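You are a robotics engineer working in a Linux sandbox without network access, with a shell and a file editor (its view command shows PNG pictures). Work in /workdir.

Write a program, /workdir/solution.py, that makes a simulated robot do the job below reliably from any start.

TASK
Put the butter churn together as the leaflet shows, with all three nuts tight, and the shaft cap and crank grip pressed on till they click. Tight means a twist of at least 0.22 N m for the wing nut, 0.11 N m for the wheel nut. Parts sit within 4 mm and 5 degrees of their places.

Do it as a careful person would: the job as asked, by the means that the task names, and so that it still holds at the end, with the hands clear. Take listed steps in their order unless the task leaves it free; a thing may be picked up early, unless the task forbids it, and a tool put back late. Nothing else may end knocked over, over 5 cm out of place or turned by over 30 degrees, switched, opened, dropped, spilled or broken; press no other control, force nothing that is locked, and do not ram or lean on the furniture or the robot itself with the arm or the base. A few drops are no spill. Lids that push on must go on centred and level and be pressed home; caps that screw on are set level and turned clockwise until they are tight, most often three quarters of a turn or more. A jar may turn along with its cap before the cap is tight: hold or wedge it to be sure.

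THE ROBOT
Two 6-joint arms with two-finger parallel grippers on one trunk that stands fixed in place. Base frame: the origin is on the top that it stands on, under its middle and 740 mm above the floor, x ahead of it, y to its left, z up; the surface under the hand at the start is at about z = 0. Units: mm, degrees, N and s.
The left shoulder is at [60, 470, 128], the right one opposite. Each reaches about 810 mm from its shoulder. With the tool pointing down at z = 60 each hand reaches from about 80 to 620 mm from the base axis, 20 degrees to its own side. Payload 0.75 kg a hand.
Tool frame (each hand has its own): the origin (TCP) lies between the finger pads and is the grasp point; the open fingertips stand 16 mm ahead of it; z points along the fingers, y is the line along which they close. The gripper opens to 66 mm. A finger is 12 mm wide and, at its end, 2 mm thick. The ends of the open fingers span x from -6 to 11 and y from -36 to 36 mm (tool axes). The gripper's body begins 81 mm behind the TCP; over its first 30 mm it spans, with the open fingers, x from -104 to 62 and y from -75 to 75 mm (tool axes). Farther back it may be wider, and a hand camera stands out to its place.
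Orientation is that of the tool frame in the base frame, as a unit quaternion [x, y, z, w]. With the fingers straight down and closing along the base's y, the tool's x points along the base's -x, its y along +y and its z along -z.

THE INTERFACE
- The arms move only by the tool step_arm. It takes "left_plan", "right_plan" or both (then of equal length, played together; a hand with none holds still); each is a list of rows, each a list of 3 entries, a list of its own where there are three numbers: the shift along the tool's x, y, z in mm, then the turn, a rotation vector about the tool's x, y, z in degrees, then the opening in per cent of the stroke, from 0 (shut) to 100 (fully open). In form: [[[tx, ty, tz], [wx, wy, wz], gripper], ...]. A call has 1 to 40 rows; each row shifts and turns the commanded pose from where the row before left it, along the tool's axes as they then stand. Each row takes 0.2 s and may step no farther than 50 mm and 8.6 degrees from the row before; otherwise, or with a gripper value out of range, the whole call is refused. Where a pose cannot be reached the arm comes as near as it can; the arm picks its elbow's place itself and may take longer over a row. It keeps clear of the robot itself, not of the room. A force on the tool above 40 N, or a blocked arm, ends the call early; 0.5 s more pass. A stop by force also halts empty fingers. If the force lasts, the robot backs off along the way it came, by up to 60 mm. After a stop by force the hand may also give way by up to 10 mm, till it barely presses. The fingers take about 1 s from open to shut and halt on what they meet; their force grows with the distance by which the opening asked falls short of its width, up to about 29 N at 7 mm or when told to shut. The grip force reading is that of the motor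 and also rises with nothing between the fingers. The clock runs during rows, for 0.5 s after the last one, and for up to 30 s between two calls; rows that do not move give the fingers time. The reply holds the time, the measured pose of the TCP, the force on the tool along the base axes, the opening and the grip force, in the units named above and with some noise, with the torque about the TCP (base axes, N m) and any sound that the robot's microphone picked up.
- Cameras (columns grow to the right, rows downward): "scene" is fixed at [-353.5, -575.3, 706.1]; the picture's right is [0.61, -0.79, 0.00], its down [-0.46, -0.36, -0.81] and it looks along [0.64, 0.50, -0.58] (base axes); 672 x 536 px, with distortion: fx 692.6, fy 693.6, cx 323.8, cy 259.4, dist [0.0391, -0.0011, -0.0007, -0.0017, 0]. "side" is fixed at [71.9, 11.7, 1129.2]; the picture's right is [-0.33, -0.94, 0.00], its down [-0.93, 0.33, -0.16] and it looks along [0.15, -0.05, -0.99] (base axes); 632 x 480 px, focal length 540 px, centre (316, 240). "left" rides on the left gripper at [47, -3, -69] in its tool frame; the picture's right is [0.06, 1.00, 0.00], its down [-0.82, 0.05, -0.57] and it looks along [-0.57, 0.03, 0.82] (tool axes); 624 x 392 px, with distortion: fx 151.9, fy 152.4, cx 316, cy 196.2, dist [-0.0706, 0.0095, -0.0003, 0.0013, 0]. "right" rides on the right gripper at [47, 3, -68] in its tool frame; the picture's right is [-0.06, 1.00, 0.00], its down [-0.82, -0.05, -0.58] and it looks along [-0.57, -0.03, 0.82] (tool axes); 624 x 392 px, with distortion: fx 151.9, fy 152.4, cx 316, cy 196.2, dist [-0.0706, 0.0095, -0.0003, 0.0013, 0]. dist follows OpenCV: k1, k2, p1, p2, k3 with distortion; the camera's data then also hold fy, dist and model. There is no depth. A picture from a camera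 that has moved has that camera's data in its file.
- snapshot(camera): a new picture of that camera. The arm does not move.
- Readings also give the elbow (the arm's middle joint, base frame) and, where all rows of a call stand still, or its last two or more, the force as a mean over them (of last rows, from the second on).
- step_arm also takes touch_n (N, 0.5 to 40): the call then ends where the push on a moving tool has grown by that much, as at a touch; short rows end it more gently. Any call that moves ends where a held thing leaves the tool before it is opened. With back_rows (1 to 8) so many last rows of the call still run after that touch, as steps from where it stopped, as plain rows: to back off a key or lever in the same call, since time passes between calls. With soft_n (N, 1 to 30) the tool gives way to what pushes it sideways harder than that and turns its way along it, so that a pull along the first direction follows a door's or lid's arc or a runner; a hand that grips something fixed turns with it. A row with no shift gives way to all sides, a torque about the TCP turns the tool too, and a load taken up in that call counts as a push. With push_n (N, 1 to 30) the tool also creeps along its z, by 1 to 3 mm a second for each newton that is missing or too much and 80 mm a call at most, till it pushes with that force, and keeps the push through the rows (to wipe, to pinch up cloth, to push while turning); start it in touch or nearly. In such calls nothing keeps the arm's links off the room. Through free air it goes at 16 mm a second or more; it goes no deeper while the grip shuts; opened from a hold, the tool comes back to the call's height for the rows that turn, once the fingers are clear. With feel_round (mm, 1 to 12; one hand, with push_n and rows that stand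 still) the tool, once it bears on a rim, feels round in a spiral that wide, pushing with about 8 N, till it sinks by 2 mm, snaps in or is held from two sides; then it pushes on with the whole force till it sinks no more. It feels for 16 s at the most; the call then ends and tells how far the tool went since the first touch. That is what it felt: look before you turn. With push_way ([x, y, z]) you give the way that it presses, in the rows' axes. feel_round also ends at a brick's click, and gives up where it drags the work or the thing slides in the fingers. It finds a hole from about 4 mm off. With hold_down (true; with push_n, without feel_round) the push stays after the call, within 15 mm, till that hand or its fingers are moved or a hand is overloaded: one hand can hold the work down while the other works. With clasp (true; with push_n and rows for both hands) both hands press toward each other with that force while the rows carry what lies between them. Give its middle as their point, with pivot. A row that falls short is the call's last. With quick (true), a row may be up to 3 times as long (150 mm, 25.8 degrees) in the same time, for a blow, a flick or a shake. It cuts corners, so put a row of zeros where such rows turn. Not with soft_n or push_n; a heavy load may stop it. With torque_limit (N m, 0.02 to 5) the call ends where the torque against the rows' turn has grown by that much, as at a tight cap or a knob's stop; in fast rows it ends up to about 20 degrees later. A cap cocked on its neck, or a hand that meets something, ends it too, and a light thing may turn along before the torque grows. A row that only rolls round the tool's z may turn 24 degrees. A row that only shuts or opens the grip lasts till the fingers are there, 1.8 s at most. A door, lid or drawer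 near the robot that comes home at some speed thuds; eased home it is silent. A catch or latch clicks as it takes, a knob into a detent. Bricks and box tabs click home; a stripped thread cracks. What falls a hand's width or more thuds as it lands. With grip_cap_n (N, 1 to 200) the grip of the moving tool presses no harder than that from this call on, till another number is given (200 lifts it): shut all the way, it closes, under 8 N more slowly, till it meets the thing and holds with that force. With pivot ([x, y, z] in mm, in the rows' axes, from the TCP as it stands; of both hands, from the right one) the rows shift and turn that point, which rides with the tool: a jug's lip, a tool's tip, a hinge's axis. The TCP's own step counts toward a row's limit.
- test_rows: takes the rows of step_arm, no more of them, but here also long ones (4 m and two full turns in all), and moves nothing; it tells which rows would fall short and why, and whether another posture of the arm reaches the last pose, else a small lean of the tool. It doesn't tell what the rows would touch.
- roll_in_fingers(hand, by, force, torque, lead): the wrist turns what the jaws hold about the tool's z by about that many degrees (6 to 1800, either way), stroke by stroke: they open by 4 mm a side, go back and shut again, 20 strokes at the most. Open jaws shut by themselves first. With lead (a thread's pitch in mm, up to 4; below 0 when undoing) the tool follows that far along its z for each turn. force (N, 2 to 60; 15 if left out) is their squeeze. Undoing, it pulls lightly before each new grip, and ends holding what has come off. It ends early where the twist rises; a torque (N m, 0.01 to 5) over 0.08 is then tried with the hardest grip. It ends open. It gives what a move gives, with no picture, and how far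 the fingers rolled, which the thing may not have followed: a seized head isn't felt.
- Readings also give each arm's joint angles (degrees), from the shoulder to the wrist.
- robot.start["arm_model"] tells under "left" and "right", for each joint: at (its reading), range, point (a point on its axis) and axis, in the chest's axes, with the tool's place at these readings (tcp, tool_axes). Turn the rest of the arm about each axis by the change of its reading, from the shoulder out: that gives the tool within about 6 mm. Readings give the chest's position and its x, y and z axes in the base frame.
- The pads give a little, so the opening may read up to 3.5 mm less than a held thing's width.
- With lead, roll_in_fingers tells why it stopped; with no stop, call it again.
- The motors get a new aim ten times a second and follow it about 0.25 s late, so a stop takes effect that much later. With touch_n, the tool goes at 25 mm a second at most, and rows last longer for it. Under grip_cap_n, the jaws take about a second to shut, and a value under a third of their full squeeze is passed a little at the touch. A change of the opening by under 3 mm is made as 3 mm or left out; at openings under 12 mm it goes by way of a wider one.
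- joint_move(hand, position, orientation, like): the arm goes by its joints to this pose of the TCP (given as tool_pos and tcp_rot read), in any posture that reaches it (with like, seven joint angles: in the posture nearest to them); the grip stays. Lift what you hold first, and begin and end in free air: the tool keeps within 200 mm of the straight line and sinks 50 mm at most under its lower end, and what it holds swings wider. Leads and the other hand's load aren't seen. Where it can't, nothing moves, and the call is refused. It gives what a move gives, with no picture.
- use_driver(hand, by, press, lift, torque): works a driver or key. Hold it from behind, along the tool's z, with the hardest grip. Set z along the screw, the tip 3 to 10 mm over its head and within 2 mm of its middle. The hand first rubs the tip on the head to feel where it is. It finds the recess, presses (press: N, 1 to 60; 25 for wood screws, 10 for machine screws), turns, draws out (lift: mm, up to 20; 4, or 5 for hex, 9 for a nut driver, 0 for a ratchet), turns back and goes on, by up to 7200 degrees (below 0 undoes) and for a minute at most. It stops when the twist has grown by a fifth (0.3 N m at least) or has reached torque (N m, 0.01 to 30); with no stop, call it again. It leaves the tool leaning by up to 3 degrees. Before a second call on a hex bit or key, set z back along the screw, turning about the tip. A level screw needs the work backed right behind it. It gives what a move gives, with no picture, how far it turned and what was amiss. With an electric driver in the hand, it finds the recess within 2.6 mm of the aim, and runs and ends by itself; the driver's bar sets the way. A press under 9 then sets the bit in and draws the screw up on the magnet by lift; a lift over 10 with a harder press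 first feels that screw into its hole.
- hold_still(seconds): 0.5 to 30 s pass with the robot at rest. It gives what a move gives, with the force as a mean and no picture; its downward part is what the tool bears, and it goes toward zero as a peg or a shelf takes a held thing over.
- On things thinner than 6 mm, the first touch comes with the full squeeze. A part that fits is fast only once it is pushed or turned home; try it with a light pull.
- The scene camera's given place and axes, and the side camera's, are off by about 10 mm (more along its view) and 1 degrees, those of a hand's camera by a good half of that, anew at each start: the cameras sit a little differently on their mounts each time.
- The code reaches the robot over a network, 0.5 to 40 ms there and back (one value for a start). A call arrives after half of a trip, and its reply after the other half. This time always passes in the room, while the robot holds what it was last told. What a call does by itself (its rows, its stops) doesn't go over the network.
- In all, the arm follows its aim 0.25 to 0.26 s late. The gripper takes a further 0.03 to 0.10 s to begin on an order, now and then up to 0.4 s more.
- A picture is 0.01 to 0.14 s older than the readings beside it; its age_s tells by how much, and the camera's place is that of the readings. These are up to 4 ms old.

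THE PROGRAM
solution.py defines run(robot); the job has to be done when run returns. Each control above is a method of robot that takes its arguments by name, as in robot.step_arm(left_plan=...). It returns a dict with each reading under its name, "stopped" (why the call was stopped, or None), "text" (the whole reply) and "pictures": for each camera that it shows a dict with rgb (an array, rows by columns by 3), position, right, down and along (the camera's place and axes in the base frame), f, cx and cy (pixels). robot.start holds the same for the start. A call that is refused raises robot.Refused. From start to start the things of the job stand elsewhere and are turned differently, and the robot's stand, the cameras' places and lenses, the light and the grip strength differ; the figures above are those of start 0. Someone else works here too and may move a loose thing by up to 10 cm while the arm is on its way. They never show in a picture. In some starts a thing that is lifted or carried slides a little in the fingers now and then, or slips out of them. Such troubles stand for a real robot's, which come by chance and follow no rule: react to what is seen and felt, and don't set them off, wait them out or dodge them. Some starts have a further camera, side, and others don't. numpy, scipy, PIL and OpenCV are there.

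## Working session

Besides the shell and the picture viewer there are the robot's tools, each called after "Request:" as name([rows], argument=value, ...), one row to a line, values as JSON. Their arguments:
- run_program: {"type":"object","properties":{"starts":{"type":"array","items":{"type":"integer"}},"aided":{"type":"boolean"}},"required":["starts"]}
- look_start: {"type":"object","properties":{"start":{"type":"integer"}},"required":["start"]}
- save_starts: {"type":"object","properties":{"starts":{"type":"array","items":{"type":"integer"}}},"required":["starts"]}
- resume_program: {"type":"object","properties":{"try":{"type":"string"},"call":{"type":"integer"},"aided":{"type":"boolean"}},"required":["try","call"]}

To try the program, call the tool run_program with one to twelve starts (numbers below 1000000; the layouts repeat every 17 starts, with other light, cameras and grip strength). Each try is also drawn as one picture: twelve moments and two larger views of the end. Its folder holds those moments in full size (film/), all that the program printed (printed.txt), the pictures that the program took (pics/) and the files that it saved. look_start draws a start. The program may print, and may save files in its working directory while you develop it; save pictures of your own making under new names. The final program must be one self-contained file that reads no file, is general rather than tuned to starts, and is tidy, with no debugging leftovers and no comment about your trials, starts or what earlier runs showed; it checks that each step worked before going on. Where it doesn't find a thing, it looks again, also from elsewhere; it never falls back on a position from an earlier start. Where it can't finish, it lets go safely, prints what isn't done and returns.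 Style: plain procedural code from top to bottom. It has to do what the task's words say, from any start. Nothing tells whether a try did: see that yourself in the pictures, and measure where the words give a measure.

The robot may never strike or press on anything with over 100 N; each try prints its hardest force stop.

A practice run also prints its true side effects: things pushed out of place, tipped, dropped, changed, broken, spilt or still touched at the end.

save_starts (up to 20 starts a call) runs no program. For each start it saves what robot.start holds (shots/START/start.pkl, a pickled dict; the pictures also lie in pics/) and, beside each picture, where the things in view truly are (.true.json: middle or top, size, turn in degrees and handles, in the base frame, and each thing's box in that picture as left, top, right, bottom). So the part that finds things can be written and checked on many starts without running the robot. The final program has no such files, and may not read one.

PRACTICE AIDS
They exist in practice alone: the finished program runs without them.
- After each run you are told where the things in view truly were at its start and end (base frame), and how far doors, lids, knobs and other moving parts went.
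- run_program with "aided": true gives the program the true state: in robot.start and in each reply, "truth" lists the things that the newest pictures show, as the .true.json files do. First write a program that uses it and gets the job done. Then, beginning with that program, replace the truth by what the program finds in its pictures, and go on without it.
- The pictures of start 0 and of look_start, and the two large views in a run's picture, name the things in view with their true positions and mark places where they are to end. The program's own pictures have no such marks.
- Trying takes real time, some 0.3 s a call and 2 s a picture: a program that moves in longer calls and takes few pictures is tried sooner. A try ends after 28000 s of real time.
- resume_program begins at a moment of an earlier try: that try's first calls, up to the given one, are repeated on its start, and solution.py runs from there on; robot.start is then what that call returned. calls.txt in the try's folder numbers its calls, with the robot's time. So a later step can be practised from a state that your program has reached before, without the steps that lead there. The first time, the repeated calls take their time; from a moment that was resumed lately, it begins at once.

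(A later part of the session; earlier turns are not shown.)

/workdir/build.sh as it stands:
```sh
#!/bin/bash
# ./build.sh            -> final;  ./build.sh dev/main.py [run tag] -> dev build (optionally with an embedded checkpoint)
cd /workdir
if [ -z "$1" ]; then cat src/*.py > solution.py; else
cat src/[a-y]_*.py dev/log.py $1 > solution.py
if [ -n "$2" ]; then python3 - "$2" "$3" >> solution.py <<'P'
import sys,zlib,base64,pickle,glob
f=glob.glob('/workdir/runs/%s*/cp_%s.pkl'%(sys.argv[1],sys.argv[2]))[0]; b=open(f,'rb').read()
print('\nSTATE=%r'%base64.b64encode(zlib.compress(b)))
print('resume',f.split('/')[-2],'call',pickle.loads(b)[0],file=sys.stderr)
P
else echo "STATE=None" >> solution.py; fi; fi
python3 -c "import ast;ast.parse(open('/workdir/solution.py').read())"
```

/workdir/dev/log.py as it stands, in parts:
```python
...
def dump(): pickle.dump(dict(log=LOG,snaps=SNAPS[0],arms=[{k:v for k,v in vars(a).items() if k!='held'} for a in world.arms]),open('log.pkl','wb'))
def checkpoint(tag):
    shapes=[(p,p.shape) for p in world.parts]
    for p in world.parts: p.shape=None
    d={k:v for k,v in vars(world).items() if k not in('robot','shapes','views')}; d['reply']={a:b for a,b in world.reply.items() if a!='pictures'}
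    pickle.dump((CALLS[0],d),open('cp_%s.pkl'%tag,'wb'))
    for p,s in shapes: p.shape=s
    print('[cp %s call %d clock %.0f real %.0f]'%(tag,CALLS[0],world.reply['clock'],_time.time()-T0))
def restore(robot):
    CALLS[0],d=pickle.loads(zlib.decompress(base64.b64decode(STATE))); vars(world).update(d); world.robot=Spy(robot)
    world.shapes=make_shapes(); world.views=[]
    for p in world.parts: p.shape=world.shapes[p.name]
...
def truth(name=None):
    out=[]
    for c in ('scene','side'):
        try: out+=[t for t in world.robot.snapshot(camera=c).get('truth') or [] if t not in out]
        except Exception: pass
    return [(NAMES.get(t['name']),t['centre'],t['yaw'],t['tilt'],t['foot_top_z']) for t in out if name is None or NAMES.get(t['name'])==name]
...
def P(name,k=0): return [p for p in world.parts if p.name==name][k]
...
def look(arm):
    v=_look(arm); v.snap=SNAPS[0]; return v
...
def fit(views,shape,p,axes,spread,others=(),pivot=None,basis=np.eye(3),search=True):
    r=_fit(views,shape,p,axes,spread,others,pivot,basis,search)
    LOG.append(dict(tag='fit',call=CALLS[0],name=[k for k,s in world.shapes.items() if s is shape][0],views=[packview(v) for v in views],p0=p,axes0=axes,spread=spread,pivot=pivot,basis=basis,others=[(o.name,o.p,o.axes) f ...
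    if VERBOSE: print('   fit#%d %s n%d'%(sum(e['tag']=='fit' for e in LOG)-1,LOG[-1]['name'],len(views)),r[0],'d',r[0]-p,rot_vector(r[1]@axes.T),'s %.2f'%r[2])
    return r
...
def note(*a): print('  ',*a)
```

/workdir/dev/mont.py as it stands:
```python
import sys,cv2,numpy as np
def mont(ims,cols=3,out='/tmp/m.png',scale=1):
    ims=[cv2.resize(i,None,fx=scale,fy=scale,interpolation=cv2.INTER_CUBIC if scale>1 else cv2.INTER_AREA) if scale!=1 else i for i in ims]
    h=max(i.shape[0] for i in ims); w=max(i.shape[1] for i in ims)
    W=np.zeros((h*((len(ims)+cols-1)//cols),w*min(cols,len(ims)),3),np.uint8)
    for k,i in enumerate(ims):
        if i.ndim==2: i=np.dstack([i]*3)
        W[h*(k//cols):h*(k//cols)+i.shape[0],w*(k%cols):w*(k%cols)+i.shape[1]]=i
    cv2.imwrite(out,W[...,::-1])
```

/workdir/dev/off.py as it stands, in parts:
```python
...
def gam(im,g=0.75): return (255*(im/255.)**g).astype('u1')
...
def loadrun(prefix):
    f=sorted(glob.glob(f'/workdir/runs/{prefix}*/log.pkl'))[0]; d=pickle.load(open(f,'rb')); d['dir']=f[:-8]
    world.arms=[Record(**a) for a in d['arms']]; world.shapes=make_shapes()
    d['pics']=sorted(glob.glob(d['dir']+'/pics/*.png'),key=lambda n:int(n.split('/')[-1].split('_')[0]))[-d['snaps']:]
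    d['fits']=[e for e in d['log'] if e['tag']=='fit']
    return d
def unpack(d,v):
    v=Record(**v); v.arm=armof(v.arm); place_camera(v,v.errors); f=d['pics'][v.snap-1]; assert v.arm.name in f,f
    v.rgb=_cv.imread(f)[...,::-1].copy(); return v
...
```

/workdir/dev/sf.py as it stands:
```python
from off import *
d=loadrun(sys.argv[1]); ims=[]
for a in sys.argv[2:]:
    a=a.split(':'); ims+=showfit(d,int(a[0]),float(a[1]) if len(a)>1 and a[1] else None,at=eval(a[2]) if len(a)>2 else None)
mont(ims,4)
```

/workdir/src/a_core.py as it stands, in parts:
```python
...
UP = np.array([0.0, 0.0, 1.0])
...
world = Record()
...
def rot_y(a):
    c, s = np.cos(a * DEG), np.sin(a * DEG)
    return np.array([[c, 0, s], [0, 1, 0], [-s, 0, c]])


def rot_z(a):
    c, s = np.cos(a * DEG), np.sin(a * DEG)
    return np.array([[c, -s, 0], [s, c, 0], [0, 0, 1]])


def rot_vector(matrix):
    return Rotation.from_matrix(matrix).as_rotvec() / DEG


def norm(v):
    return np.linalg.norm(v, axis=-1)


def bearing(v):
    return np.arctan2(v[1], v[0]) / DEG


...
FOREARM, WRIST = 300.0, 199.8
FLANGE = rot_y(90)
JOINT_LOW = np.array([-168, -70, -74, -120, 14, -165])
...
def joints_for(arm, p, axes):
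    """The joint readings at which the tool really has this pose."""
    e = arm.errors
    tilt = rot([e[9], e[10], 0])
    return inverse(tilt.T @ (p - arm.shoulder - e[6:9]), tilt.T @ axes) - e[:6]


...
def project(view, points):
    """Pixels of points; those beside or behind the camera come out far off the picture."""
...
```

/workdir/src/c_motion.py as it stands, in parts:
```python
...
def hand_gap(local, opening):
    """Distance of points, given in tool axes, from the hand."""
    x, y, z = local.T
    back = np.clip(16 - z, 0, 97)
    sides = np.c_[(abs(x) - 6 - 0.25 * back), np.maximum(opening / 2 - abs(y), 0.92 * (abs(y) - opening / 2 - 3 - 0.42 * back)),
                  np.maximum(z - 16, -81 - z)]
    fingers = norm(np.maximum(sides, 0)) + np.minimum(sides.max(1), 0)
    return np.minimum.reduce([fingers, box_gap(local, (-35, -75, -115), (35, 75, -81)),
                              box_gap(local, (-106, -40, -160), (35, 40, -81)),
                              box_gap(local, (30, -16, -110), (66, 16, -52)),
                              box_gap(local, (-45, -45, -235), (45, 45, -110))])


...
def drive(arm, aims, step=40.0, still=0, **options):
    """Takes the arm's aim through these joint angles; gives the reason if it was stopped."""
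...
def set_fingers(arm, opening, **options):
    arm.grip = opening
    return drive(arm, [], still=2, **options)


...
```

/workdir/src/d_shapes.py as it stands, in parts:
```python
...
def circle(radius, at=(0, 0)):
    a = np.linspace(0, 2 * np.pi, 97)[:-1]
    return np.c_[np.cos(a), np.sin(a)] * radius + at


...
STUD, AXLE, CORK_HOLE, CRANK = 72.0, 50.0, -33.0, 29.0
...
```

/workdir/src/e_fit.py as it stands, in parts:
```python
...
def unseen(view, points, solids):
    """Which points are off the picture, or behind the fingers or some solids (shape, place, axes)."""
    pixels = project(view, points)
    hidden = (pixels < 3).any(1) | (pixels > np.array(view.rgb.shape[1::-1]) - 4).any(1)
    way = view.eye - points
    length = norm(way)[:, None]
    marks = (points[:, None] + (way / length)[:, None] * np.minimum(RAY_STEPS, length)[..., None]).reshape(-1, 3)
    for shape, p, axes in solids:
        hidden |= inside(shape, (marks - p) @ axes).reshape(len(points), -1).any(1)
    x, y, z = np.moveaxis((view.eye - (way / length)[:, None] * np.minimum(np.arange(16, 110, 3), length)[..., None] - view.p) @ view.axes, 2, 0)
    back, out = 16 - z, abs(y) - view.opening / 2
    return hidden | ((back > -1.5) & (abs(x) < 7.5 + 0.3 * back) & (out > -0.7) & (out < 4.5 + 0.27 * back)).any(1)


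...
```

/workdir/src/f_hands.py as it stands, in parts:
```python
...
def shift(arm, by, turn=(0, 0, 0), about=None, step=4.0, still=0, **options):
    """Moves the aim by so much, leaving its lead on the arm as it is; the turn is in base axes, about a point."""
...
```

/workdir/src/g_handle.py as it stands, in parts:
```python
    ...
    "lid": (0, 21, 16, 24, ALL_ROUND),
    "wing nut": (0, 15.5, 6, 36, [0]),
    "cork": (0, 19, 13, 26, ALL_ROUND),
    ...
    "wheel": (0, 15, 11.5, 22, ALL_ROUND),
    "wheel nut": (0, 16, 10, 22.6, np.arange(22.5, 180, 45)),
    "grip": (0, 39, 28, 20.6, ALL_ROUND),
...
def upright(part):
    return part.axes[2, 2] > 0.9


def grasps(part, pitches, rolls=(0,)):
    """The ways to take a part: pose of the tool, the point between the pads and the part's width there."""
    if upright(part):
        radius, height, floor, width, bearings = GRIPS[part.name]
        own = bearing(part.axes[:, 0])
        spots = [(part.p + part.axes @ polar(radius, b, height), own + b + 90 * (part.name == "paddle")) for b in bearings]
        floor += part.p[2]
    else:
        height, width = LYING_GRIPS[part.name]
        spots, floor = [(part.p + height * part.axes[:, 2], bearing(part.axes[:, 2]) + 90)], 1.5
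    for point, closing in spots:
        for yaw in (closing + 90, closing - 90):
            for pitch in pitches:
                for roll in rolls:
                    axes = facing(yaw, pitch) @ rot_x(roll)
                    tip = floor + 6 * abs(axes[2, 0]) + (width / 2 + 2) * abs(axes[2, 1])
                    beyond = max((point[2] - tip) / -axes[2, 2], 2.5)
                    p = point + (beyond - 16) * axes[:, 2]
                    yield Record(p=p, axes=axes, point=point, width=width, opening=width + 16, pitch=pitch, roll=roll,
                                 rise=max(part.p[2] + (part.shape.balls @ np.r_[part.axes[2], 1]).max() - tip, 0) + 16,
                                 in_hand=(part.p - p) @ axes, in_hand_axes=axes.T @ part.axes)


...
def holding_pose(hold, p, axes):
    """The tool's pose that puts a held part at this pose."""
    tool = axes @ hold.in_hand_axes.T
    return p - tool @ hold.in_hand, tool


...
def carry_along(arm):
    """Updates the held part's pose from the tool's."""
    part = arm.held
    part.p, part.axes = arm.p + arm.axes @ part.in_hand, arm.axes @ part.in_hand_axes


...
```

Request:
resume_program(try="020_start9", call=467, aided=true)

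```text
start 9: the program ran to its end; ended at 870 s after 172 calls; force stops 0; side effects: ch wing1 is still touched; picture: runs/022_start9/film.png
truly, at the start (base frame, mm): churn base middle [330.0, 13.0, 74.0], turned -93.0 degrees; churn jar middle [329.0, 239.0, 56.0], turned -6.0 degrees; churn shaft middle [450.0, 180.0, 83.0], turned -90.0 degrees; churn paddle middle [545.0, 288.0, 15.0], turned -66.0 degrees; churn paddle middle [499.0, 448.0, 15.0], turned 19.0 degrees; seal ring middle [338.0, 422.0, 7.0], turned 133.0 degrees; churn lid middle [302.0, -211.0, 28.0], turned -90.0 degrees; small pinion middle [418.0, -346.0, 8.0], turned 45.0 degrees; spacer bush middle [430.0, -228.0, 6.0], turned 157.0 degrees; crank wheel middle [609.0, -457.0, 14.0], turned 40.0 degrees; cork stopper middle [221.0, 174.0, 13.0], turned 16.0 degrees; wing nut middle [448.0, -28.0, 8.0], turned 122.0 degrees; wing nut middle [511.0, -425.0, 8.0], turned 8.0 degrees; shaft cap middle [200.0, 292.0, 8.0], turned -69.0 degrees; wheel nut middle [593.0, -309.0, 11.0], turned -77.0 degrees; crank grip middle [130.0, -68.0, 10.0], turned 177.0 degrees
truly, at the end (base frame, mm): churn base middle [325.0, 68.0, 74.0], turned -78.0 degrees; churn jar middle [325.0, 67.0, 66.0], turned -60.0 degrees; churn shaft middle [325.0, 68.0, 96.0], turned -88.0 degrees; churn paddle middle [325.0, 67.0, 62.0], turned 93.0 degrees; churn paddle middle [325.0, 68.0, 92.0], turned -88.0 degrees; seal ring middle [326.0, 67.0, 118.0], turned 92.0 degrees; churn lid middle [329.0, 70.0, 152.0], turned -78.0 degrees; small pinion middle [418.0, -346.0, 8.0], turned 45.0 degrees; spacer bush middle [430.0, -228.0, 6.0], turned 157.0 degrees; crank wheel middle [609.0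, -457.0, 14.0], turned 40.0 degrees; cork stopper middle [221.0, 174.0, 13.0], turned 16.0 degrees; wing nut middle [309.0, 139.0, 150.0], turned 121.0 degrees; wing nut middle [220.0, -61.0, 10.0], turned 67.0 degrees; shaft cap middle [200.0, 292.0, 8.0], turned -69.0 degrees; wheel nut middle [593.0, -309.0, 11.0], turned -77.0 degrees; crank grip middle [130.0, -68.0, 10.0], turned 177.0 degrees
0], -168.0), -77.0)
   -57.2 -0.27 [0.24, 0.03, 0.19] 2.9 [] 
   -55.3 -0.25 [0.22, 0.02, 0.21] 2.9 [] 
   -53.2 -0.27 [0.21, 0.07, 0.23] 2.9 [] (([307.0, 139.0, 150.0], -173.0), -77.0)
   -51.2 -0.28 [0.25, 0.04, 0.21] 2.9 [] 
   -49.2 -0.29 [0.04, -0.03, 0.25] 2.9 [] 
   -47.4 -0.08 [0.0, -0.07, 0.24] 2.9 [] (([307.0, 139.0, 150.0], -179.0), -77.0)
   -45.3 -0.22 [0.25, 0.14, 0.25] 2.9 [] 
   -43.6 0.12 [0.2, 0.16, 0.26] 3.1 [] 
   -41.3 -0.18 [0.18, 0.15, 0.23] 3.1 [] (([307.0, 139.0, 150.0], 175.0), -77.0)
   -39.3 -0.23 [0.06, 0.15, 0.25] 3.1 [] 
   -37.6 0.12 [0.03, 0.09, 0.26] 3.1 [] 
   -35.3 -0.17 [0.0, 0.13, 0.26] 3.1 [] (([307.0, 139.0, 150.0], 169.0), -77.0)
   -33.3 -0.22 [0.15, 0.08, 0.25] 3.1 [] 
   -31.5 -0.03 [-0.04, 0.14, 0.27] 3.1 [] 
   -29.6 0.07 [0.12, 0.11, 0.22] 3.1 [] (([307.0, 139.0, 150.0], 164.0), -77.0)
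   -27.3 -0.24 [0.11, 0.08, 0.24] 3.1 [] 
   -25.1 -0.38 [0.12, 0.12, 0.29] 3.1 [] 
   -23.2 -0.32 [0.06, 0.07, 0.26] 3.1 [] (([308.0, 139.0, 150.0], 157.0), -77.0)
   -21.3 -0.16 [0.34, 0.29, 0.22] 2.9 [] 
   -19.1 -0.40 [0.06, 0.06, 0.28] 2.9 [] 
   -17.4 -0.13 [-0.01, 0.03, 0.28] 2.9 [] (([308.0, 139.0, 150.0], 152.0), -77.0)
   -15.2 -0.33 [0.1, 0.14, 0.24] 2.9 [] 
   -13.2 -0.28 [-0.02, 0.05, 0.27] 2.9 [] 
   -11.4 -0.14 [0.26, 0.38, 0.23] 2.9 [] (([309.0, 139.0, 150.0], 145.0), -77.0)
   -9.3 -0.19 [-0.08, -0.06, 0.27] 2.9 [] 
   -7.2 -0.25 [0.06, 0.18, 0.18] 2.9 [] 
   -5.4 -0.10 [0.07, 0.14, 0.21] 2.9 [] (([309.0, 139.0, 150.0], 139.0), -78.0)
   -3.2 -0.31 [0.25, 0.05, 0.18] 2.9 [] 
   -1.2 -0.34 [0.18, 0.07, 0.23] 2.9 [] 
   0.9 -0.41 [0.1, 0.03, 0.21] 2.9 [] (([309.0, 139.0, 150.0], 133.0), -78.0)
   2.9 -0.39 [0.17, 0.1, 0.17] 2.9 [] 
   4.6 -0.15 [0.26, 0.15, 0.19] 2.9 [] 
   6.8 -0.28 [0.26, 0.14, 0.15] 2.9 [] (([309.0, 139.0, 150.0], 127.0), -78.0)
   8.8 -0.29 [0.25, 0.25, 0.26] 2.9 [] 
   10.6 -0.15 [0.24, 0.17, 0.2] 2.9 [] 
   13.1 -0.55 [0.31, 0.28, 0.16] 2.9 [] (([309.0, 139.0, 150.0], 121.0), -78.0)
   [('base', [325.0, 68.0, 74.0], -78.0, 0, [0.0, 148.0])] ['stopped', 'text', 'clock', 'left_tool_pos', 'left_tcp_rot', 'left_contact_force', 'left_mean force', 'left_moment', 'left_opening', 'left_grip_force', 'left_joint angles', 'left_elbow', 'right_tool_pos', 'right_tcp_rot', 'right_contact_force', 'right_mean force', 'right_moment', 'right_opening', 'right_grip_force', 'right_joint angles', 'right_elbow', "left joints allow a turn about the tool's z of", 'chest position', 'chest axes', 'truth', 'pictures']
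```

```bash
cd /workdir; cut -c1-200 runs/022_start9/printed.txt | head -70
```

```text
   in hand [ 1.35 -0.04 20.36] [-0.55 -1.11 26.86]
   stroke 0 120 9.2 -110.3 [-5.1  -7.03  0.42] ('wing nut', [295.0, 135.0, 156.0], 59.0, 0, [146.0, 166.0])
   300 [ 8.74  8.42 25.26] 69.3 0.50 [0.12, 0.08, 0.18] [ 1.3  6.7 -0.4]
   stroke 1 300 13.7 -110.4 [ 1.64 -2.66  0.2 ] ('wing nut', [300.0, 135.0, 155.0], -119.0, 0, [145.0, 165.0])
   480 [ 9.83  8.73 24.76] 69.1 0.83 [0.12, 0.1, 0.16] [2.5 5.4 0.6]
   stroke 2 480 7.3 -110.1 [ 0.26 -6.58  1.44] ('wing nut', [301.0, 136.0, 155.0], 53.0, 0, [145.0, 165.0])
   660 [14.43 10.89 25.07] 69.3 0.47 [0.16, -0.11, 0.21] [ 3.2  7.2 -0.8]
   stroke 3 660 9.9 -110.0 [ 3.85 -3.47  0.61] ('wing nut', [304.0, 137.0, 154.0], -128.0, 0, [144.0, 164.0])
   840 [12.66 11.09 23.58] 69.5 0.41 [0.15, -0.09, 0.13] [ 2.3  6.7 -1.2]
   stroke 4 840 9.9 -109.4 [ 2.98 -2.53  1.11] ('wing nut', [303.0, 138.0, 153.0], 54.0, 0, [143.0, 163.0])
   1020 [13.36 11.91 23.38] 69.9 0.23 [0.12, -0.09, 0.16] [2.  8.3 0.4]
   stroke 5 1020 9.2 -109.4 [ 3.68 -2.65  1.16] ('wing nut', [304.0, 139.0, 153.0], -120.0, 0, [143.0, 163.0])
   1200 [13.96 12.52 23.38] 70.0 0.41 [0.12, 0.05, 0.15] [ 1.7 10.2  0. ]
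   stroke 6 1200 2.9 -108.8 [ 2.67 -3.67  1.49] ('wing nut', [304.0, 139.0, 152.0], 57.0, 0, [142.0, 162.0])
   1380 [16.64 13.71 22.8 ] 70.5 0.06 [0.17, 0.04, 0.18] [4.  7.8 0.3]
   stroke 7 1380 3.1 -108.3 [ 2.84 -4.93  1.27] ('wing nut', [307.0, 140.0, 151.0], -126.0, 0, [142.0, 161.0])
   1560 [19.46 15.89 21.78] 71.0 0.09 [0.29, -0.06, 0.19] [ 3.4 10.8  0. ]
   stroke 8 1560 3.1 -107.6 [ 2.96 -4.64  1.23] ('wing nut', [308.0, 140.0, 151.0], 51.0, 0, [141.0, 161.0])
   1740 [18.96 16.33 20.93] 71.9 -0.25 [0.17, 0.13, 0.17] [5.9 7.7 2.3]
   stroke 9 1740 3.1 -106.5 [ 2.8  -4.72  0.29] ('wing nut', [307.0, 139.0, 150.0], -128.0, 0, [140.0, 160.0])
[cp nut_9 call 537 clock 810 real 108]
   1750 [ 1.76 -3.48 20.13] -96.9 -0.56 [-0.24, -0.07, 0.06] [ 1.4 -2.9  0.2]
   1780 [-1.15  1.23 20.13] -67.2 -0.26 [0.01, -0.06, 0.25] [-1.1  0.2  5.8]
[cp nut_snug call 541 clock 816 real 115]
   -65.4 -0.10 [-0.03, 0.03, 0.21] 2.9 [] (([307.0, 139.0, 150.0], -162.0), -77.0)
   -63.5 0.02 [-0.05, 0.1, 0.21] 2.9 [] 
   -61.4 -0.05 [0.22, 0.0, 0.2] 2.9 [] 
   -59.2 -0.27 [0.2, 0.01, 0.21] 2.9 [] (([307.0, 139.0, 150.0], -168.0), -77.0)
   -57.2 -0.27 [0.24, 0.03, 0.19] 2.9 [] 
   -55.3 -0.25 [0.22, 0.02, 0.21] 2.9 [] 
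   -53.2 -0.27 [0.21, 0.07, 0.23] 2.9 [] (([307.0, 139.0, 150.0], -173.0), -77.0)
   -51.2 -0.28 [0.25, 0.04, 0.21] 2.9 [] 
   -49.2 -0.29 [0.04, -0.03, 0.25] 2.9 [] 
   -47.4 -0.08 [0.0, -0.07, 0.24] 2.9 [] (([307.0, 139.0, 150.0], -179.0), -77.0)
   -45.3 -0.22 [0.25, 0.14, 0.25] 2.9 [] 
   -43.6 0.12 [0.2, 0.16, 0.26] 3.1 [] 
   -41.3 -0.18 [0.18, 0.15, 0.23] 3.1 [] (([307.0, 139.0, 150.0], 175.0), -77.0)
   -39.3 -0.23 [0.06, 0.15, 0.25] 3.1 [] 
   -37.6 0.12 [0.03, 0.09, 0.26] 3.1 [] 
   -35.3 -0.17 [0.0, 0.13, 0.26] 3.1 [] (([307.0, 139.0, 150.0], 169.0), -77.0)
   -33.3 -0.22 [0.15, 0.08, 0.25] 3.1 [] 
   -31.5 -0.03 [-0.04, 0.14, 0.27] 3.1 [] 
   -29.6 0.07 [0.12, 0.11, 0.22] 3.1 [] (([307.0, 139.0, 150.0], 164.0), -77.0)
   -27.3 -0.24 [0.11, 0.08, 0.24] 3.1 [] 
   -25.1 -0.38 [0.12, 0.12, 0.29] 3.1 [] 
   -23.2 -0.32 [0.06, 0.07, 0.26] 3.1 [] (([308.0, 139.0, 150.0], 157.0), -77.0)
   -21.3 -0.16 [0.34, 0.29, 0.22] 2.9 [] 
   -19.1 -0.40 [0.06, 0.06, 0.28] 2.9 [] 
   -17.4 -0.13 [-0.01, 0.03, 0.28] 2.9 [] (([308.0, 139.0, 150.0], 152.0), -77.0)
   -15.2 -0.33 [0.1, 0.14, 0.24] 2.9 [] 
   -13.2 -0.28 [-0.02, 0.05, 0.27] 2.9 [] 
   -11.4 -0.14 [0.26, 0.38, 0.23] 2.9 [] (([309.0, 139.0, 150.0], 145.0), -77.0)
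   -9.3 -0.19 [-0.08, -0.06, 0.27] 2.9 [] 
   -7.2 -0.25 [0.06, 0.18, 0.18] 2.9 [] 
   -5.4 -0.10 [0.07, 0.14, 0.21] 2.9 [] (([309.0, 139.0, 150.0], 139.0), -78.0)
   -3.2 -0.31 [0.25, 0.05, 0.18] 2.9 [] 
   -1.2 -0.34 [0.18, 0.07, 0.23] 2.9 [] 
   0.9 -0.41 [0.1, 0.03, 0.21] 2.9 [] (([309.0, 139.0, 150.0], 133.0), -78.0)
   2.9 -0.39 [0.17, 0.1, 0.17] 2.9 [] 
   4.6 -0.15 [0.26, 0.15, 0.19] 2.9 [] 
   6.8 -0.28 [0.26, 0.14, 0.15] 2.9 [] (([309.0, 139.0, 150.0], 127.0), -78.0)
   8.8 -0.29 [0.25, 0.25, 0.26] 2.9 [] 
   10.6 -0.15 [0.24, 0.17, 0.2] 2.9 [] 
   13.1 -0.55 [0.31, 0.28, 0.16] 2.9 [] (([309.0, 139.0, 150.0], 121.0), -78.0)
   [('base', [325.0, 68.0, 74.0], -78.0, 0, [0.0, 148.0])] ['stopped', 'text', 'clock', 'left_tool_pos', 'left_tcp_rot', 'left_contact_force', 'left_mean force', 'left_moment', 'left_opening', 'left_g
```

```bash
cd /workdir; cat > dev/m12.py <<'E'
def run(robot):
  try:
    restore(robot); L,R=world.arms; rb=world.robot
    b=P("base"); d=P('lid'); n=P('wing nut',0); arm=L
    p=b.p+b.axes@[-STUD,0,139]; J6=np.eye(6)[5]
    note('in hand',n.in_hand,arm.p-p,arm.errors)
    drive(arm,[arm.aim+120*J6]); carry_along(arm); note(arm.p-p,arm.aim-arm.q,arm.force)
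    set_fingers(arm,50); note(arm.p-p,arm.aim-arm.q,arm.force); arm.held=None
    for k in range(7):
      v=look(arm); q,A,s=fit([v],n.shape,n.p,n.axes,[2,2,0,0,0,6]); note('%.0f'%arm.q[5],arm.p-p,arm.aim-arm.q,'nut',q-p,'in tool',(q-arm.p)@arm.axes)
      if k<6: drive(arm,[arm.aim-45*J6],still=1)
    set_fingers(arm,0); v=look(arm); q,A,s=fit([v],n.shape,n.p,n.axes,[2,2,0,0,0,6]); note(arm.opening,arm.p-p,arm.aim-arm.q,'nut',q-p,'in tool',(q-arm.p)@arm.axes)
  finally: dump()
E
./build.sh dev/m12.py 020 nut_on
```

```text
resume 020_start9 call 467
```

Request:
resume_program(try="020_start9", call=467)

```text
start 9: the program ran to its end; ended at 672 s after 17 calls; force stops 0; side effects: ch wing1 is still touched; picture: runs/023_start9/film.png
truly, at the start (base frame, mm): churn base middle [330.0, 13.0, 74.0], turned -93.0 degrees; churn jar middle [329.0, 239.0, 56.0], turned -6.0 degrees; churn shaft middle [450.0, 180.0, 83.0], turned -90.0 degrees; churn paddle middle [545.0, 288.0, 15.0], turned -66.0 degrees; churn paddle middle [499.0, 448.0, 15.0], turned 19.0 degrees; seal ring middle [338.0, 422.0, 7.0], turned 133.0 degrees; churn lid middle [302.0, -211.0, 28.0], turned -90.0 degrees; small pinion middle [418.0, -346.0, 8.0], turned 45.0 degrees; spacer bush middle [430.0, -228.0, 6.0], turned 157.0 degrees; crank wheel middle [609.0, -457.0, 14.0], turned 40.0 degrees; cork stopper middle [221.0, 174.0, 13.0], turned 16.0 degrees; wing nut middle [448.0, -28.0, 8.0], turned 122.0 degrees; wing nut middle [511.0, -425.0, 8.0], turned 8.0 degrees; shaft cap middle [200.0, 292.0, 8.0], turned -69.0 degrees; wheel nut middle [593.0, -309.0, 11.0], turned -77.0 degrees; crank grip middle [130.0, -68.0, 10.0], turned 177.0 degrees
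truly, at the end (base frame, mm): churn base middle [310.0, 64.0, 74.0], turned -78.0 degrees; churn jar middle [310.0, 62.0, 66.0], turned -60.0 degrees; churn shaft middle [310.0, 63.0, 96.0], turned -88.0 degrees; churn paddle middle [310.0, 63.0, 62.0], turned 92.0 degrees; churn paddle middle [310.0, 63.0, 92.0], turned -88.0 degrees; seal ring middle [310.0, 62.0, 118.0], turned 91.0 degrees; churn lid middle [314.0, 65.0, 152.0], turned -78.0 degrees; small pinion middle [418.0, -346.0, 8.0], turned 45.0 degrees; spacer bush middle [430.0, -228.0, 6.0], turned 157.0 degrees; crank wheel middle [609.0, -457.0, 14.0], turned 40.0 degrees; cork stopper middle [221.0, 174.0, 13.0], turned 16.0 degrees; wing nut middle [295.0, 135.0, 156.0], turned 54.0 degrees; wing nut middle [220.0, -61.0, 10.0], turned 67.0 degrees; shaft cap middle [200.0, 292.0, 8.0], turned -69.0 degrees; wheel nut middle [593.0, -309.0, 11.0], turned -77.0 degrees; crank grip middle [130.0, -68.0, 10.0], turned 177.0 degrees
   in hand [ 1.35 -0.04 20.36] [-0.55 -1.11 26.86] [-1.61 -0.36 -0.14  4.42 -0.48 -4.66 -0.03 -2.18 -0.46  0.36  0.43 -0.29 -0.02 -0.05  6.49 -3.74  2.19]
   [-1.7   1.15 26.23] [-0.44 -0.88 -0.36 -0.08 -0.5   0.44] [1.5 1.4 4.4]
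   [-1.62 -0.2  26.47] [-0.28 -0.86 -0.33 -0.2  -0.2   0.27] [ 0.2 -0.5  0.9]
   fit#0 wing nut n1 [294.74 135.04 144.85] d [-1.27 -0.3   0.  ] [ 0.    0.   -0.09] s 0.60
   159 [-1.62 -0.2  26.47] [-0.28 -0.86 -0.33 -0.2  -0.2   0.27] nut [-1.84  0.59  5.85] in tool [-0.46 -0.3  20.62]
   fit#1 wing nut n1 [294.79 134.17 144.85] d [-1.22 -1.17  0.  ] [ 0.    0.   -0.29] s 0.57
   114 [-1.95 -1.2  26.24] [-0.24 -0.89 -0.34 -0.05 -0.02 -0.13] nut [-1.8  -0.28  5.85] in tool [ 0.32 -0.64 20.39]
   fit#2 wing nut n1 [295.55 133.96 144.85] d [-0.45 -1.39  0.  ] [0.   0.   0.98] s 0.57
   69 [-2.14 -0.9  26.15] [-0.21 -0.87 -0.39 -0.09 -0.05 -0.09] nut [-1.03 -0.5   5.85] in tool [ 0.69  0.87 20.3 ]
   fit#3 wing nut n1 [296.2  134.22 144.85] d [ 0.2  -1.13  0.  ] [0.   0.   0.35] s 0.62
   24 [-2.05 -1.21 25.95] [-0.2  -0.88 -0.41 -0.1   0.06 -0.19] nut [-0.38 -0.24  5.85] in tool [ 0.31  1.78 20.11]
   fit#4 wing nut n1 [296.61 134.16 144.85] d [ 0.61 -1.18  0.  ] [0.   0.   1.46] s 0.62
   -21 [-2.83 -0.67 25.81] [-0.21 -0.91 -0.4   0.03 -0.21 -0.06] nut [ 0.03 -0.29  5.85] in tool [-2.48  1.55 19.95]
   fit#5 wing nut n1 [296.24 135.29 144.85] d [ 0.23 -0.05  0.  ] [ 0.    0.   -0.47] s 0.57
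   -65 [-2.76 -1.38 25.9 ] [-0.2  -0.82 -0.5   0.11  0.11 -0.37] nut [-0.35  0.84  5.85] in tool [-2.88  1.36 20.06]
   fit#6 wing nut n1 [295.79 135.43 144.85] d [-0.22  0.08  0.  ] [ 0.   -0.    0.62] s 0.68
   -110 [-2.75 -1.19 25.72] [-0.18 -0.88 -0.46  0.02  0.01 -0.33] nut [-0.8   0.97  5.85] in tool [-2.67 -0.73 19.89]
   fit#7 wing nut n1 [295.97 135.56 144.85] d [-0.03  0.21  0.  ] [ 0.   -0.   -7.46] s 0.47
   9.7 [-4.77 -6.76 25.86] [ 0.33 -1.   -0.27  0.37  0.73  0.1 ] nut [-0.61  1.1   5.85] in tool [-8.93  0.45 19.98]
```

```bash
cd /workdir/dev; python3 sf.py 023 0:35 1:35 2:35 3:35 4:35 5:35 6:35 7:35
```

```text
(no output)
```

View /tmp/m.png

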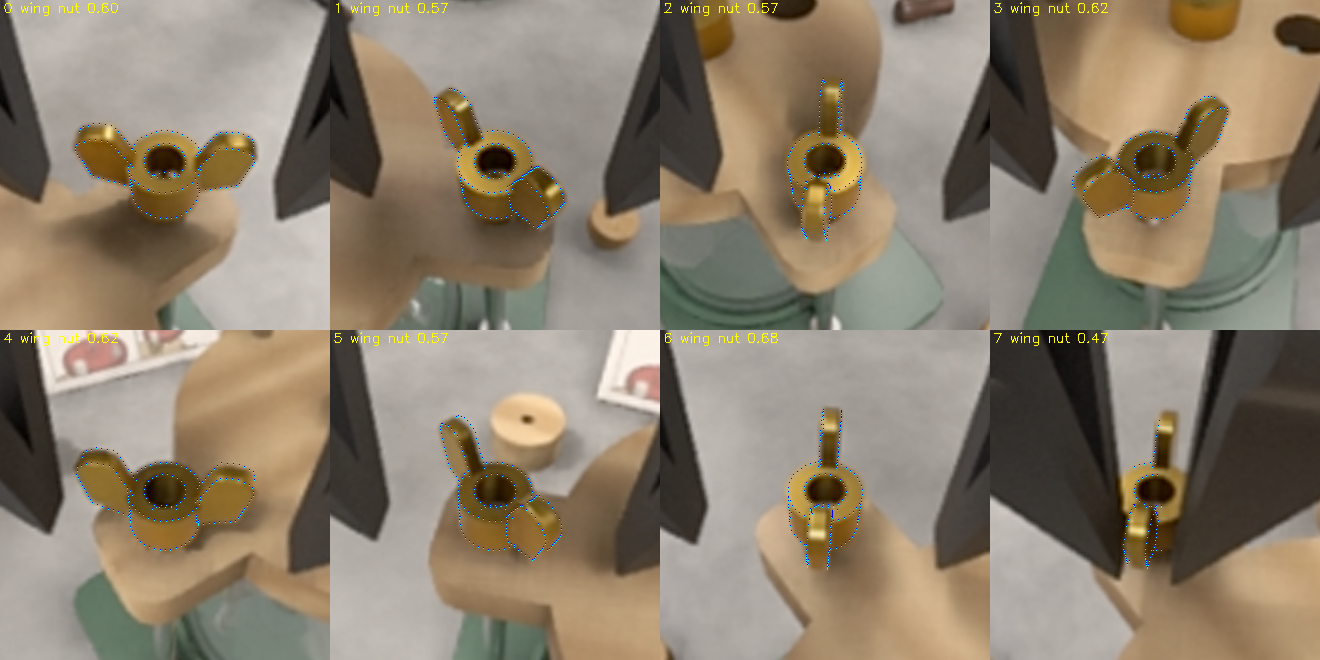

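```bash
cd /workdir/dev; cat > t20.py <<'E'
from off import *
d=loadrun('023'); ims=[]
for k in (6,7):
    v=unpack(d,d['fits'][k]['views'][0]); print(v.opening)
    for s in (1,-1):
        c=project(v,v.p+v.axes@[0,s*v.opening/2,8]); Z=9; h=26; x0,y0=int(c[0])-h,int(c[1])-h
        im=cv2.resize(gam(v.rgb[y0:y0+2*h,x0:x0+2*h],.55),None,fx=Z,fy=Z,interpolation=cv2.INTER_CUBIC)
        for x in(-6,0,6,11):
            for z in (16,8,0):
                u=(project(v,v.p+v.axes@[x,s*v.opening/2,z])-[x0,y0]+.5)*Z
                cv2.circle(im,(int(u[0]),int(u[1])),3,{16:(255,0,0),8:(0,255,0),0:(0,200,255)}[z],-1); cv2.putText(im,str(x),(int(u[0])+4,int(u[1])),0,.35,(255,255,0))
        ims.append(im)
mont(ims,2)
E
python3 t20.py
```

```text
50.0
9.7
```

View /tmp/m.png

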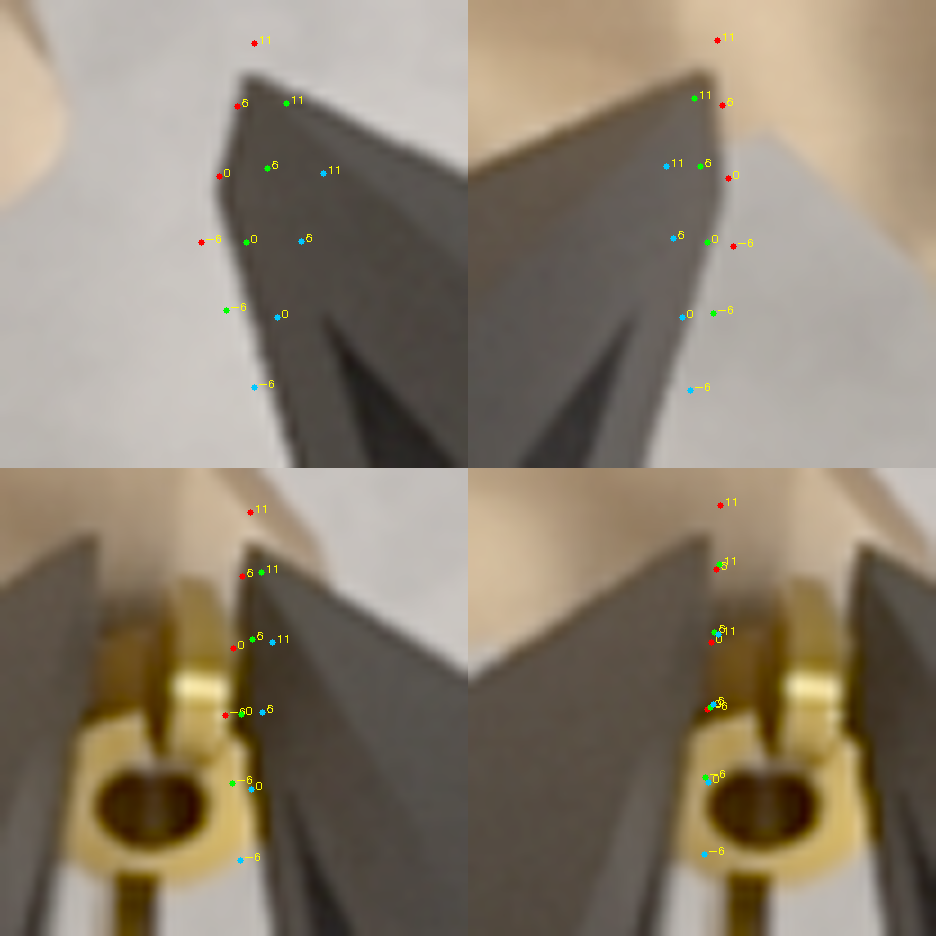

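```bash
cd /workdir
python3 - <<'E'
import re
def sub(f,a,b):
    s=open(f).read(); assert a in s,(f,a); open(f,'w').write(s.replace(a,b))
sub('src/c_motion.py','(abs(x) - 6 - 0.25 * back)','(abs(x - PAD) - 5 - 0.25 * back)')
sub('src/a_core.py','FLANGE = rot_y(90)','PAD = 3.5  # the middle of the finger pads lies this far along the tool\'s x\nFLANGE = rot_y(90)')
sub('src/e_fit.py','(abs(x) < 7.5 + 0.3 * back)','(abs(x - PAD) < 6.5 + 0.25 * back)')
sub('src/g_handle.py','tip = floor + 6 * abs(axes[2, 0])','tip = floor + 5 * abs(axes[2, 0])')
sub('src/g_handle.py','p = point + (beyond - 16) * axes[:, 2]','p = point + axes @ [-2 if upright(part) and part.name.endswith("nut") else -PAD, 0, beyond - 16]')
sub('src/g_handle.py','"wing nut": (0, 15.5, 6, 36, [0])','"wing nut": (0, 15.5, 4, 36, [0])')
sub('src/g_handle.py','"wheel nut": (0, 16, 10, 22.6,','"wheel nut": (0, 16, 5, 22.6,')
E
cat > src/i_screw.py <<'E'
# ---------------------------------------------------------------- screwing

ROLL = np.eye(6)[5]


def grip_afresh(arm, nut):
    """Opens, winds the wrist back, lines the fingers up with the nut by sight and shuts them on it."""
    carry_along(arm)
    arm.held = None
    nut.axes = rot_z(bearing(nut.axes[:, 0]))
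    rolls = [(joints_for(arm, grasp.p, grasp.axes)[5], n, grasp) for n, grasp in enumerate(grasps(nut, [0]))]
    roll, _, grasp = min(choice for choice in rolls if choice[0] > -155)
    set_fingers(arm, grasp.opening)
    drive(arm, [arm.aim + (roll - arm.q[5]) * ROLL], still=1)
    nut.p, nut.axes, support = fit([look(arm)], nut.shape, nut.p, nut.axes, [2, 2, 0.2, 0, 0, 6])
    p, axes = holding_pose(grasp, nut.p, nut.axes)
    for _ in range(3):
        if norm(p - arm.p) < 1.2 and abs(rot_vector(axes @ arm.axes.T)[2]) < 2:
            break
        shift(arm, p - arm.p, rot_vector(axes @ arm.axes.T) * UP)
    set_fingers(arm, 0)
    arm.held = nut
    nut.in_hand, nut.in_hand_axes = (nut.p - arm.p) @ arm.axes, arm.axes.T @ nut.axes
    note('afresh', arm.opening, '%.1f' % arm.q[5], nut.in_hand, rot_vector(nut.in_hand_axes.T @ grasp.in_hand_axes), '%.2f' % support, _)
E
cat > dev/m11.py <<'E'
def run(robot):
  try:
    restore(robot); L,R=world.arms; rb=world.robot
    b=P("base"); d=P('lid'); n=P('wing nut',0); arm=L
    p=b.p+b.axes@[-STUD,0,139]; total=0; done=False
    for stroke in range(16):
      A=155-arm.q[5]; fine=total>1500
      if fine and not done: checkpoint('nut_s%d'%stroke)
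      steps=int(A/10) if fine else 1
      for k in range(steps):
        a=A/steps; carry_along(arm)
        shift(arm,-1.25*a/360*UP,-a*UP,n.p,still=2 if fine else 0); total+=a; m=world.reply['left_moment']; carry_along(arm)
        if k%3==0 or m[2]>.19: note('%.0f'%total,n.p-p,'%.1f %.2f'%(arm.q[5],(arm.aim-arm.q)[5]),m,arm.force)
        if m[2]>.22 and fine: done=True; break
      if done: break
      n.in_hand[2]+=n.p[2]-(146-total*1.25/360); grip_afresh(arm,n); note(truth('wing nut')[0],truth('base')[0][1])
    checkpoint('nut_snug')
    for k in range(40):
        if arm.q[5]>165: grip_afresh(arm,n)
        drive(arm,[arm.aim+2*ROLL],still=3); lag=(arm.aim-arm.q)[5]; t=world.reply['text']
        note('%.1f %.2f'%(arm.q[5],lag),world.reply['left_moment'],arm.opening,[l for l in t.split('\n') if 'sound' in l.lower() or 'hear' in l.lower()],(truth('wing nut')[0][1:3],truth('base')[0][2]) if k%3==0 else '')
  finally: dump()
VERBOSE=False
E
./build.sh dev/m11.py 020 nut_on
```

```text
resume 020_start9 call 467
```

Request:
resume_program(try="020_start9", call=467, aided=true)

```text
start 9: the program ran to its end; ended at 985 s after 305 calls; force stops 0; side effects: ch lid is still touched; ch wing1 is still touched; picture: runs/024_start9/film.png
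truly, at the start (base frame, mm): churn base middle [330.0, 13.0, 74.0], turned -93.0 degrees; churn jar middle [329.0, 239.0, 56.0], turned -6.0 degrees; churn shaft middle [450.0, 180.0, 83.0], turned -90.0 degrees; churn paddle middle [545.0, 288.0, 15.0], turned -66.0 degrees; churn paddle middle [499.0, 448.0, 15.0], turned 19.0 degrees; seal ring middle [338.0, 422.0, 7.0], turned 133.0 degrees; churn lid middle [302.0, -211.0, 28.0], turned -90.0 degrees; small pinion middle [418.0, -346.0, 8.0], turned 45.0 degrees; spacer bush middle [430.0, -228.0, 6.0], turned 157.0 degrees; crank wheel middle [609.0, -457.0, 14.0], turned 40.0 degrees; cork stopper middle [221.0, 174.0, 13.0], turned 16.0 degrees; wing nut middle [448.0, -28.0, 8.0], turned 122.0 degrees; wing nut middle [511.0, -425.0, 8.0], turned 8.0 degrees; shaft cap middle [200.0, 292.0, 8.0], turned -69.0 degrees; wheel nut middle [593.0, -309.0, 11.0], turned -77.0 degrees; crank grip middle [130.0, -68.0, 10.0], turned 177.0 degrees
truly, at the end (base frame, mm): churn base middle [311.0, 64.0, 74.0], turned -79.0 degrees; churn jar middle [310.0, 62.0, 66.0], turned -60.0 degrees; churn shaft middle [310.0, 63.0, 96.0], turned -88.0 degrees; churn paddle middle [310.0, 63.0, 62.0], turned 92.0 degrees; churn paddle middle [310.0, 63.0, 92.0], turned -88.0 degrees; seal ring middle [310.0, 61.0, 119.0], turned 91.0 degrees; churn lid middle [313.0, 66.0, 154.0], turned -79.0 degrees; small pinion middle [418.0, -346.0, 8.0], turned 45.0 degrees; spacer bush middle [430.0, -228.0, 6.0], turned 157.0 degrees; crank wheel middle [609.0, -457.0, 14.0], turned 40.0 degrees; cork stopper middle [221.0, 174.0, 13.0], turned 16.0 degrees; wing nut middle [297.0, 135.0, 148.0], turned -4.0 degrees; wing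 nut middle [220.0, -61.0, 10.0], turned 67.0 degrees; shaft cap middle [200.0, 292.0, 8.0], turned -69.0 degrees; wheel nut middle [593.0, -309.0, 11.0], turned -77.0 degrees; crank grip middle [130.0, -68.0, 10.0], turned 177.0 degrees
.11, -0.03, 0.16] [-4.1  5.4 -1.8]
   2266 [-0.1   1.02 -2.72] 138.0 0.65 [-0.13, 0.02, 0.14] [-5.1  5.5 -3.3]
   2276 [ 0.04  0.97 -2.66] 148.0 0.51 [-0.06, -0.04, 0.23] [-3.9  4.8 -2.8]
[cp nut_snug call 670 clock 920 real 239]
   149.8 0.68 [-0.14, 0.04, 0.17] 33.6 [] (([296.0, 134.0, 148.0], 73.0), -78.0)
   151.7 0.74 [-0.15, 0.08, 0.17] 33.6 [] 
   153.9 0.61 [-0.12, -0.04, 0.14] 33.6 [] 
   155.5 1.00 [-0.06, 0.03, 0.18] 33.6 [] (([296.0, 134.0, 148.0], 68.0), -78.0)
   158.0 0.54 [0.17, 0.0, 0.12] 33.6 [] 
   159.6 0.85 [0.17, 0.0, 0.13] 33.6 [] 
   161.7 0.83 [0.13, -0.05, 0.12] 33.6 [] (([296.0, 134.0, 148.0], 62.0), -79.0)
   164.0 0.45 [0.14, -0.03, 0.13] 33.6 [] 
   165.7 0.80 [0.15, 0.02, 0.11] 33.6 [] 
   afresh 33.2 -15.5 [ 1.01  0.18 20.22] [5.15 1.89 0.29] 0.58 2
   -14.1 0.33 [0.0, -0.03, 0.13] 33.2 [] (([296.0, 134.0, 148.0], 56.0), -79.0)
   -12.3 0.56 [-0.1, -0.09, 0.16] 33.2 [] 
   -10.3 0.53 [-0.09, -0.08, 0.14] 33.2 [] 
   -8.5 0.67 [-0.03, -0.11, 0.15] 33.2 [] (([296.0, 134.0, 148.0], 51.0), -79.0)
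   -6.4 0.58 [0.0, -0.11, 0.16] 33.2 [] 
   -4.5 0.73 [-0.02, -0.11, 0.14] 33.2 [] 
   -2.5 0.76 [0.01, -0.07, 0.18] 33.2 [] (([296.0, 134.0, 148.0], 45.0), -79.0)
   -0.5 0.69 [0.04, -0.08, 0.18] 33.0 [] 
   1.5 0.74 [0.04, -0.11, 0.18] 33.0 [] 
   3.8 0.46 [0.03, -0.15, 0.18] 33.0 [] (([296.0, 134.0, 148.0], 39.0), -79.0)
   5.8 0.36 [-0.05, -0.14, 0.17] 33.0 [] 
   7.8 0.44 [0.21, -0.05, 0.08] 33.0 [] 
   9.8 0.44 [-0.02, -0.12, 0.16] 33.0 [] (([296.0, 134.0, 148.0], 33.0), -79.0)
   11.6 0.62 [0.02, -0.13, 0.15] 33.0 [] 
   13.4 0.81 [0.12, 0.09, 0.17] 33.0 [] 
   15.3 0.91 [0.13, 0.01, 0.15] 33.0 [] (([296.0, 134.0, 148.0], 27.0), -79.0)
   17.4 0.86 [0.18, 0.09, 0.15] 33.0 [] 
   19.6 0.58 [0.1, 0.08, 0.16] 33.0 [] 
   21.6 0.60 [0.16, 0.0, 0.13] 33.0 [] (([296.0, 134.0, 148.0], 21.0), -79.0)
   23.7 0.54 [0.08, 0.05, 0.14] 33.0 [] 
   25.5 0.69 [0.14, 0.06, 0.13] 33.0 [] 
   27.8 0.42 [0.1, -0.06, 0.14] 33.0 [] (([296.0, 134.0, 148.0], 15.0), -79.0)
   29.6 0.63 [0.15, 0.0, 0.13] 33.0 [] 
   31.4 0.78 [0.12, 0.01, 0.12] 32.8 [] 
   33.4 0.84 [0.03, -0.08, 0.17] 32.8 [] (([296.0, 134.0, 148.0], 10.0), -79.0)
   35.8 0.42 [0.08, -0.06, 0.18] 32.8 [] 
   37.4 0.86 [0.16, -0.02, 0.14] 32.8 [] 
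   39.5 0.67 [0.01, -0.22, 0.26] 32.8 [] (([296.0, 134.0, 148.0], 3.0), -79.0)
   41.2 1.06 [-0.05, -0.3, 0.35] 33.0 [] 
   43.0 1.25 [0.01, -0.39, 0.46] 33.0 [] 
   45.3 0.92 [-0.06, -0.43, 0.48] 33.2 [] (([297.0, 135.0, 148.0], -4.0), -79.0)
```

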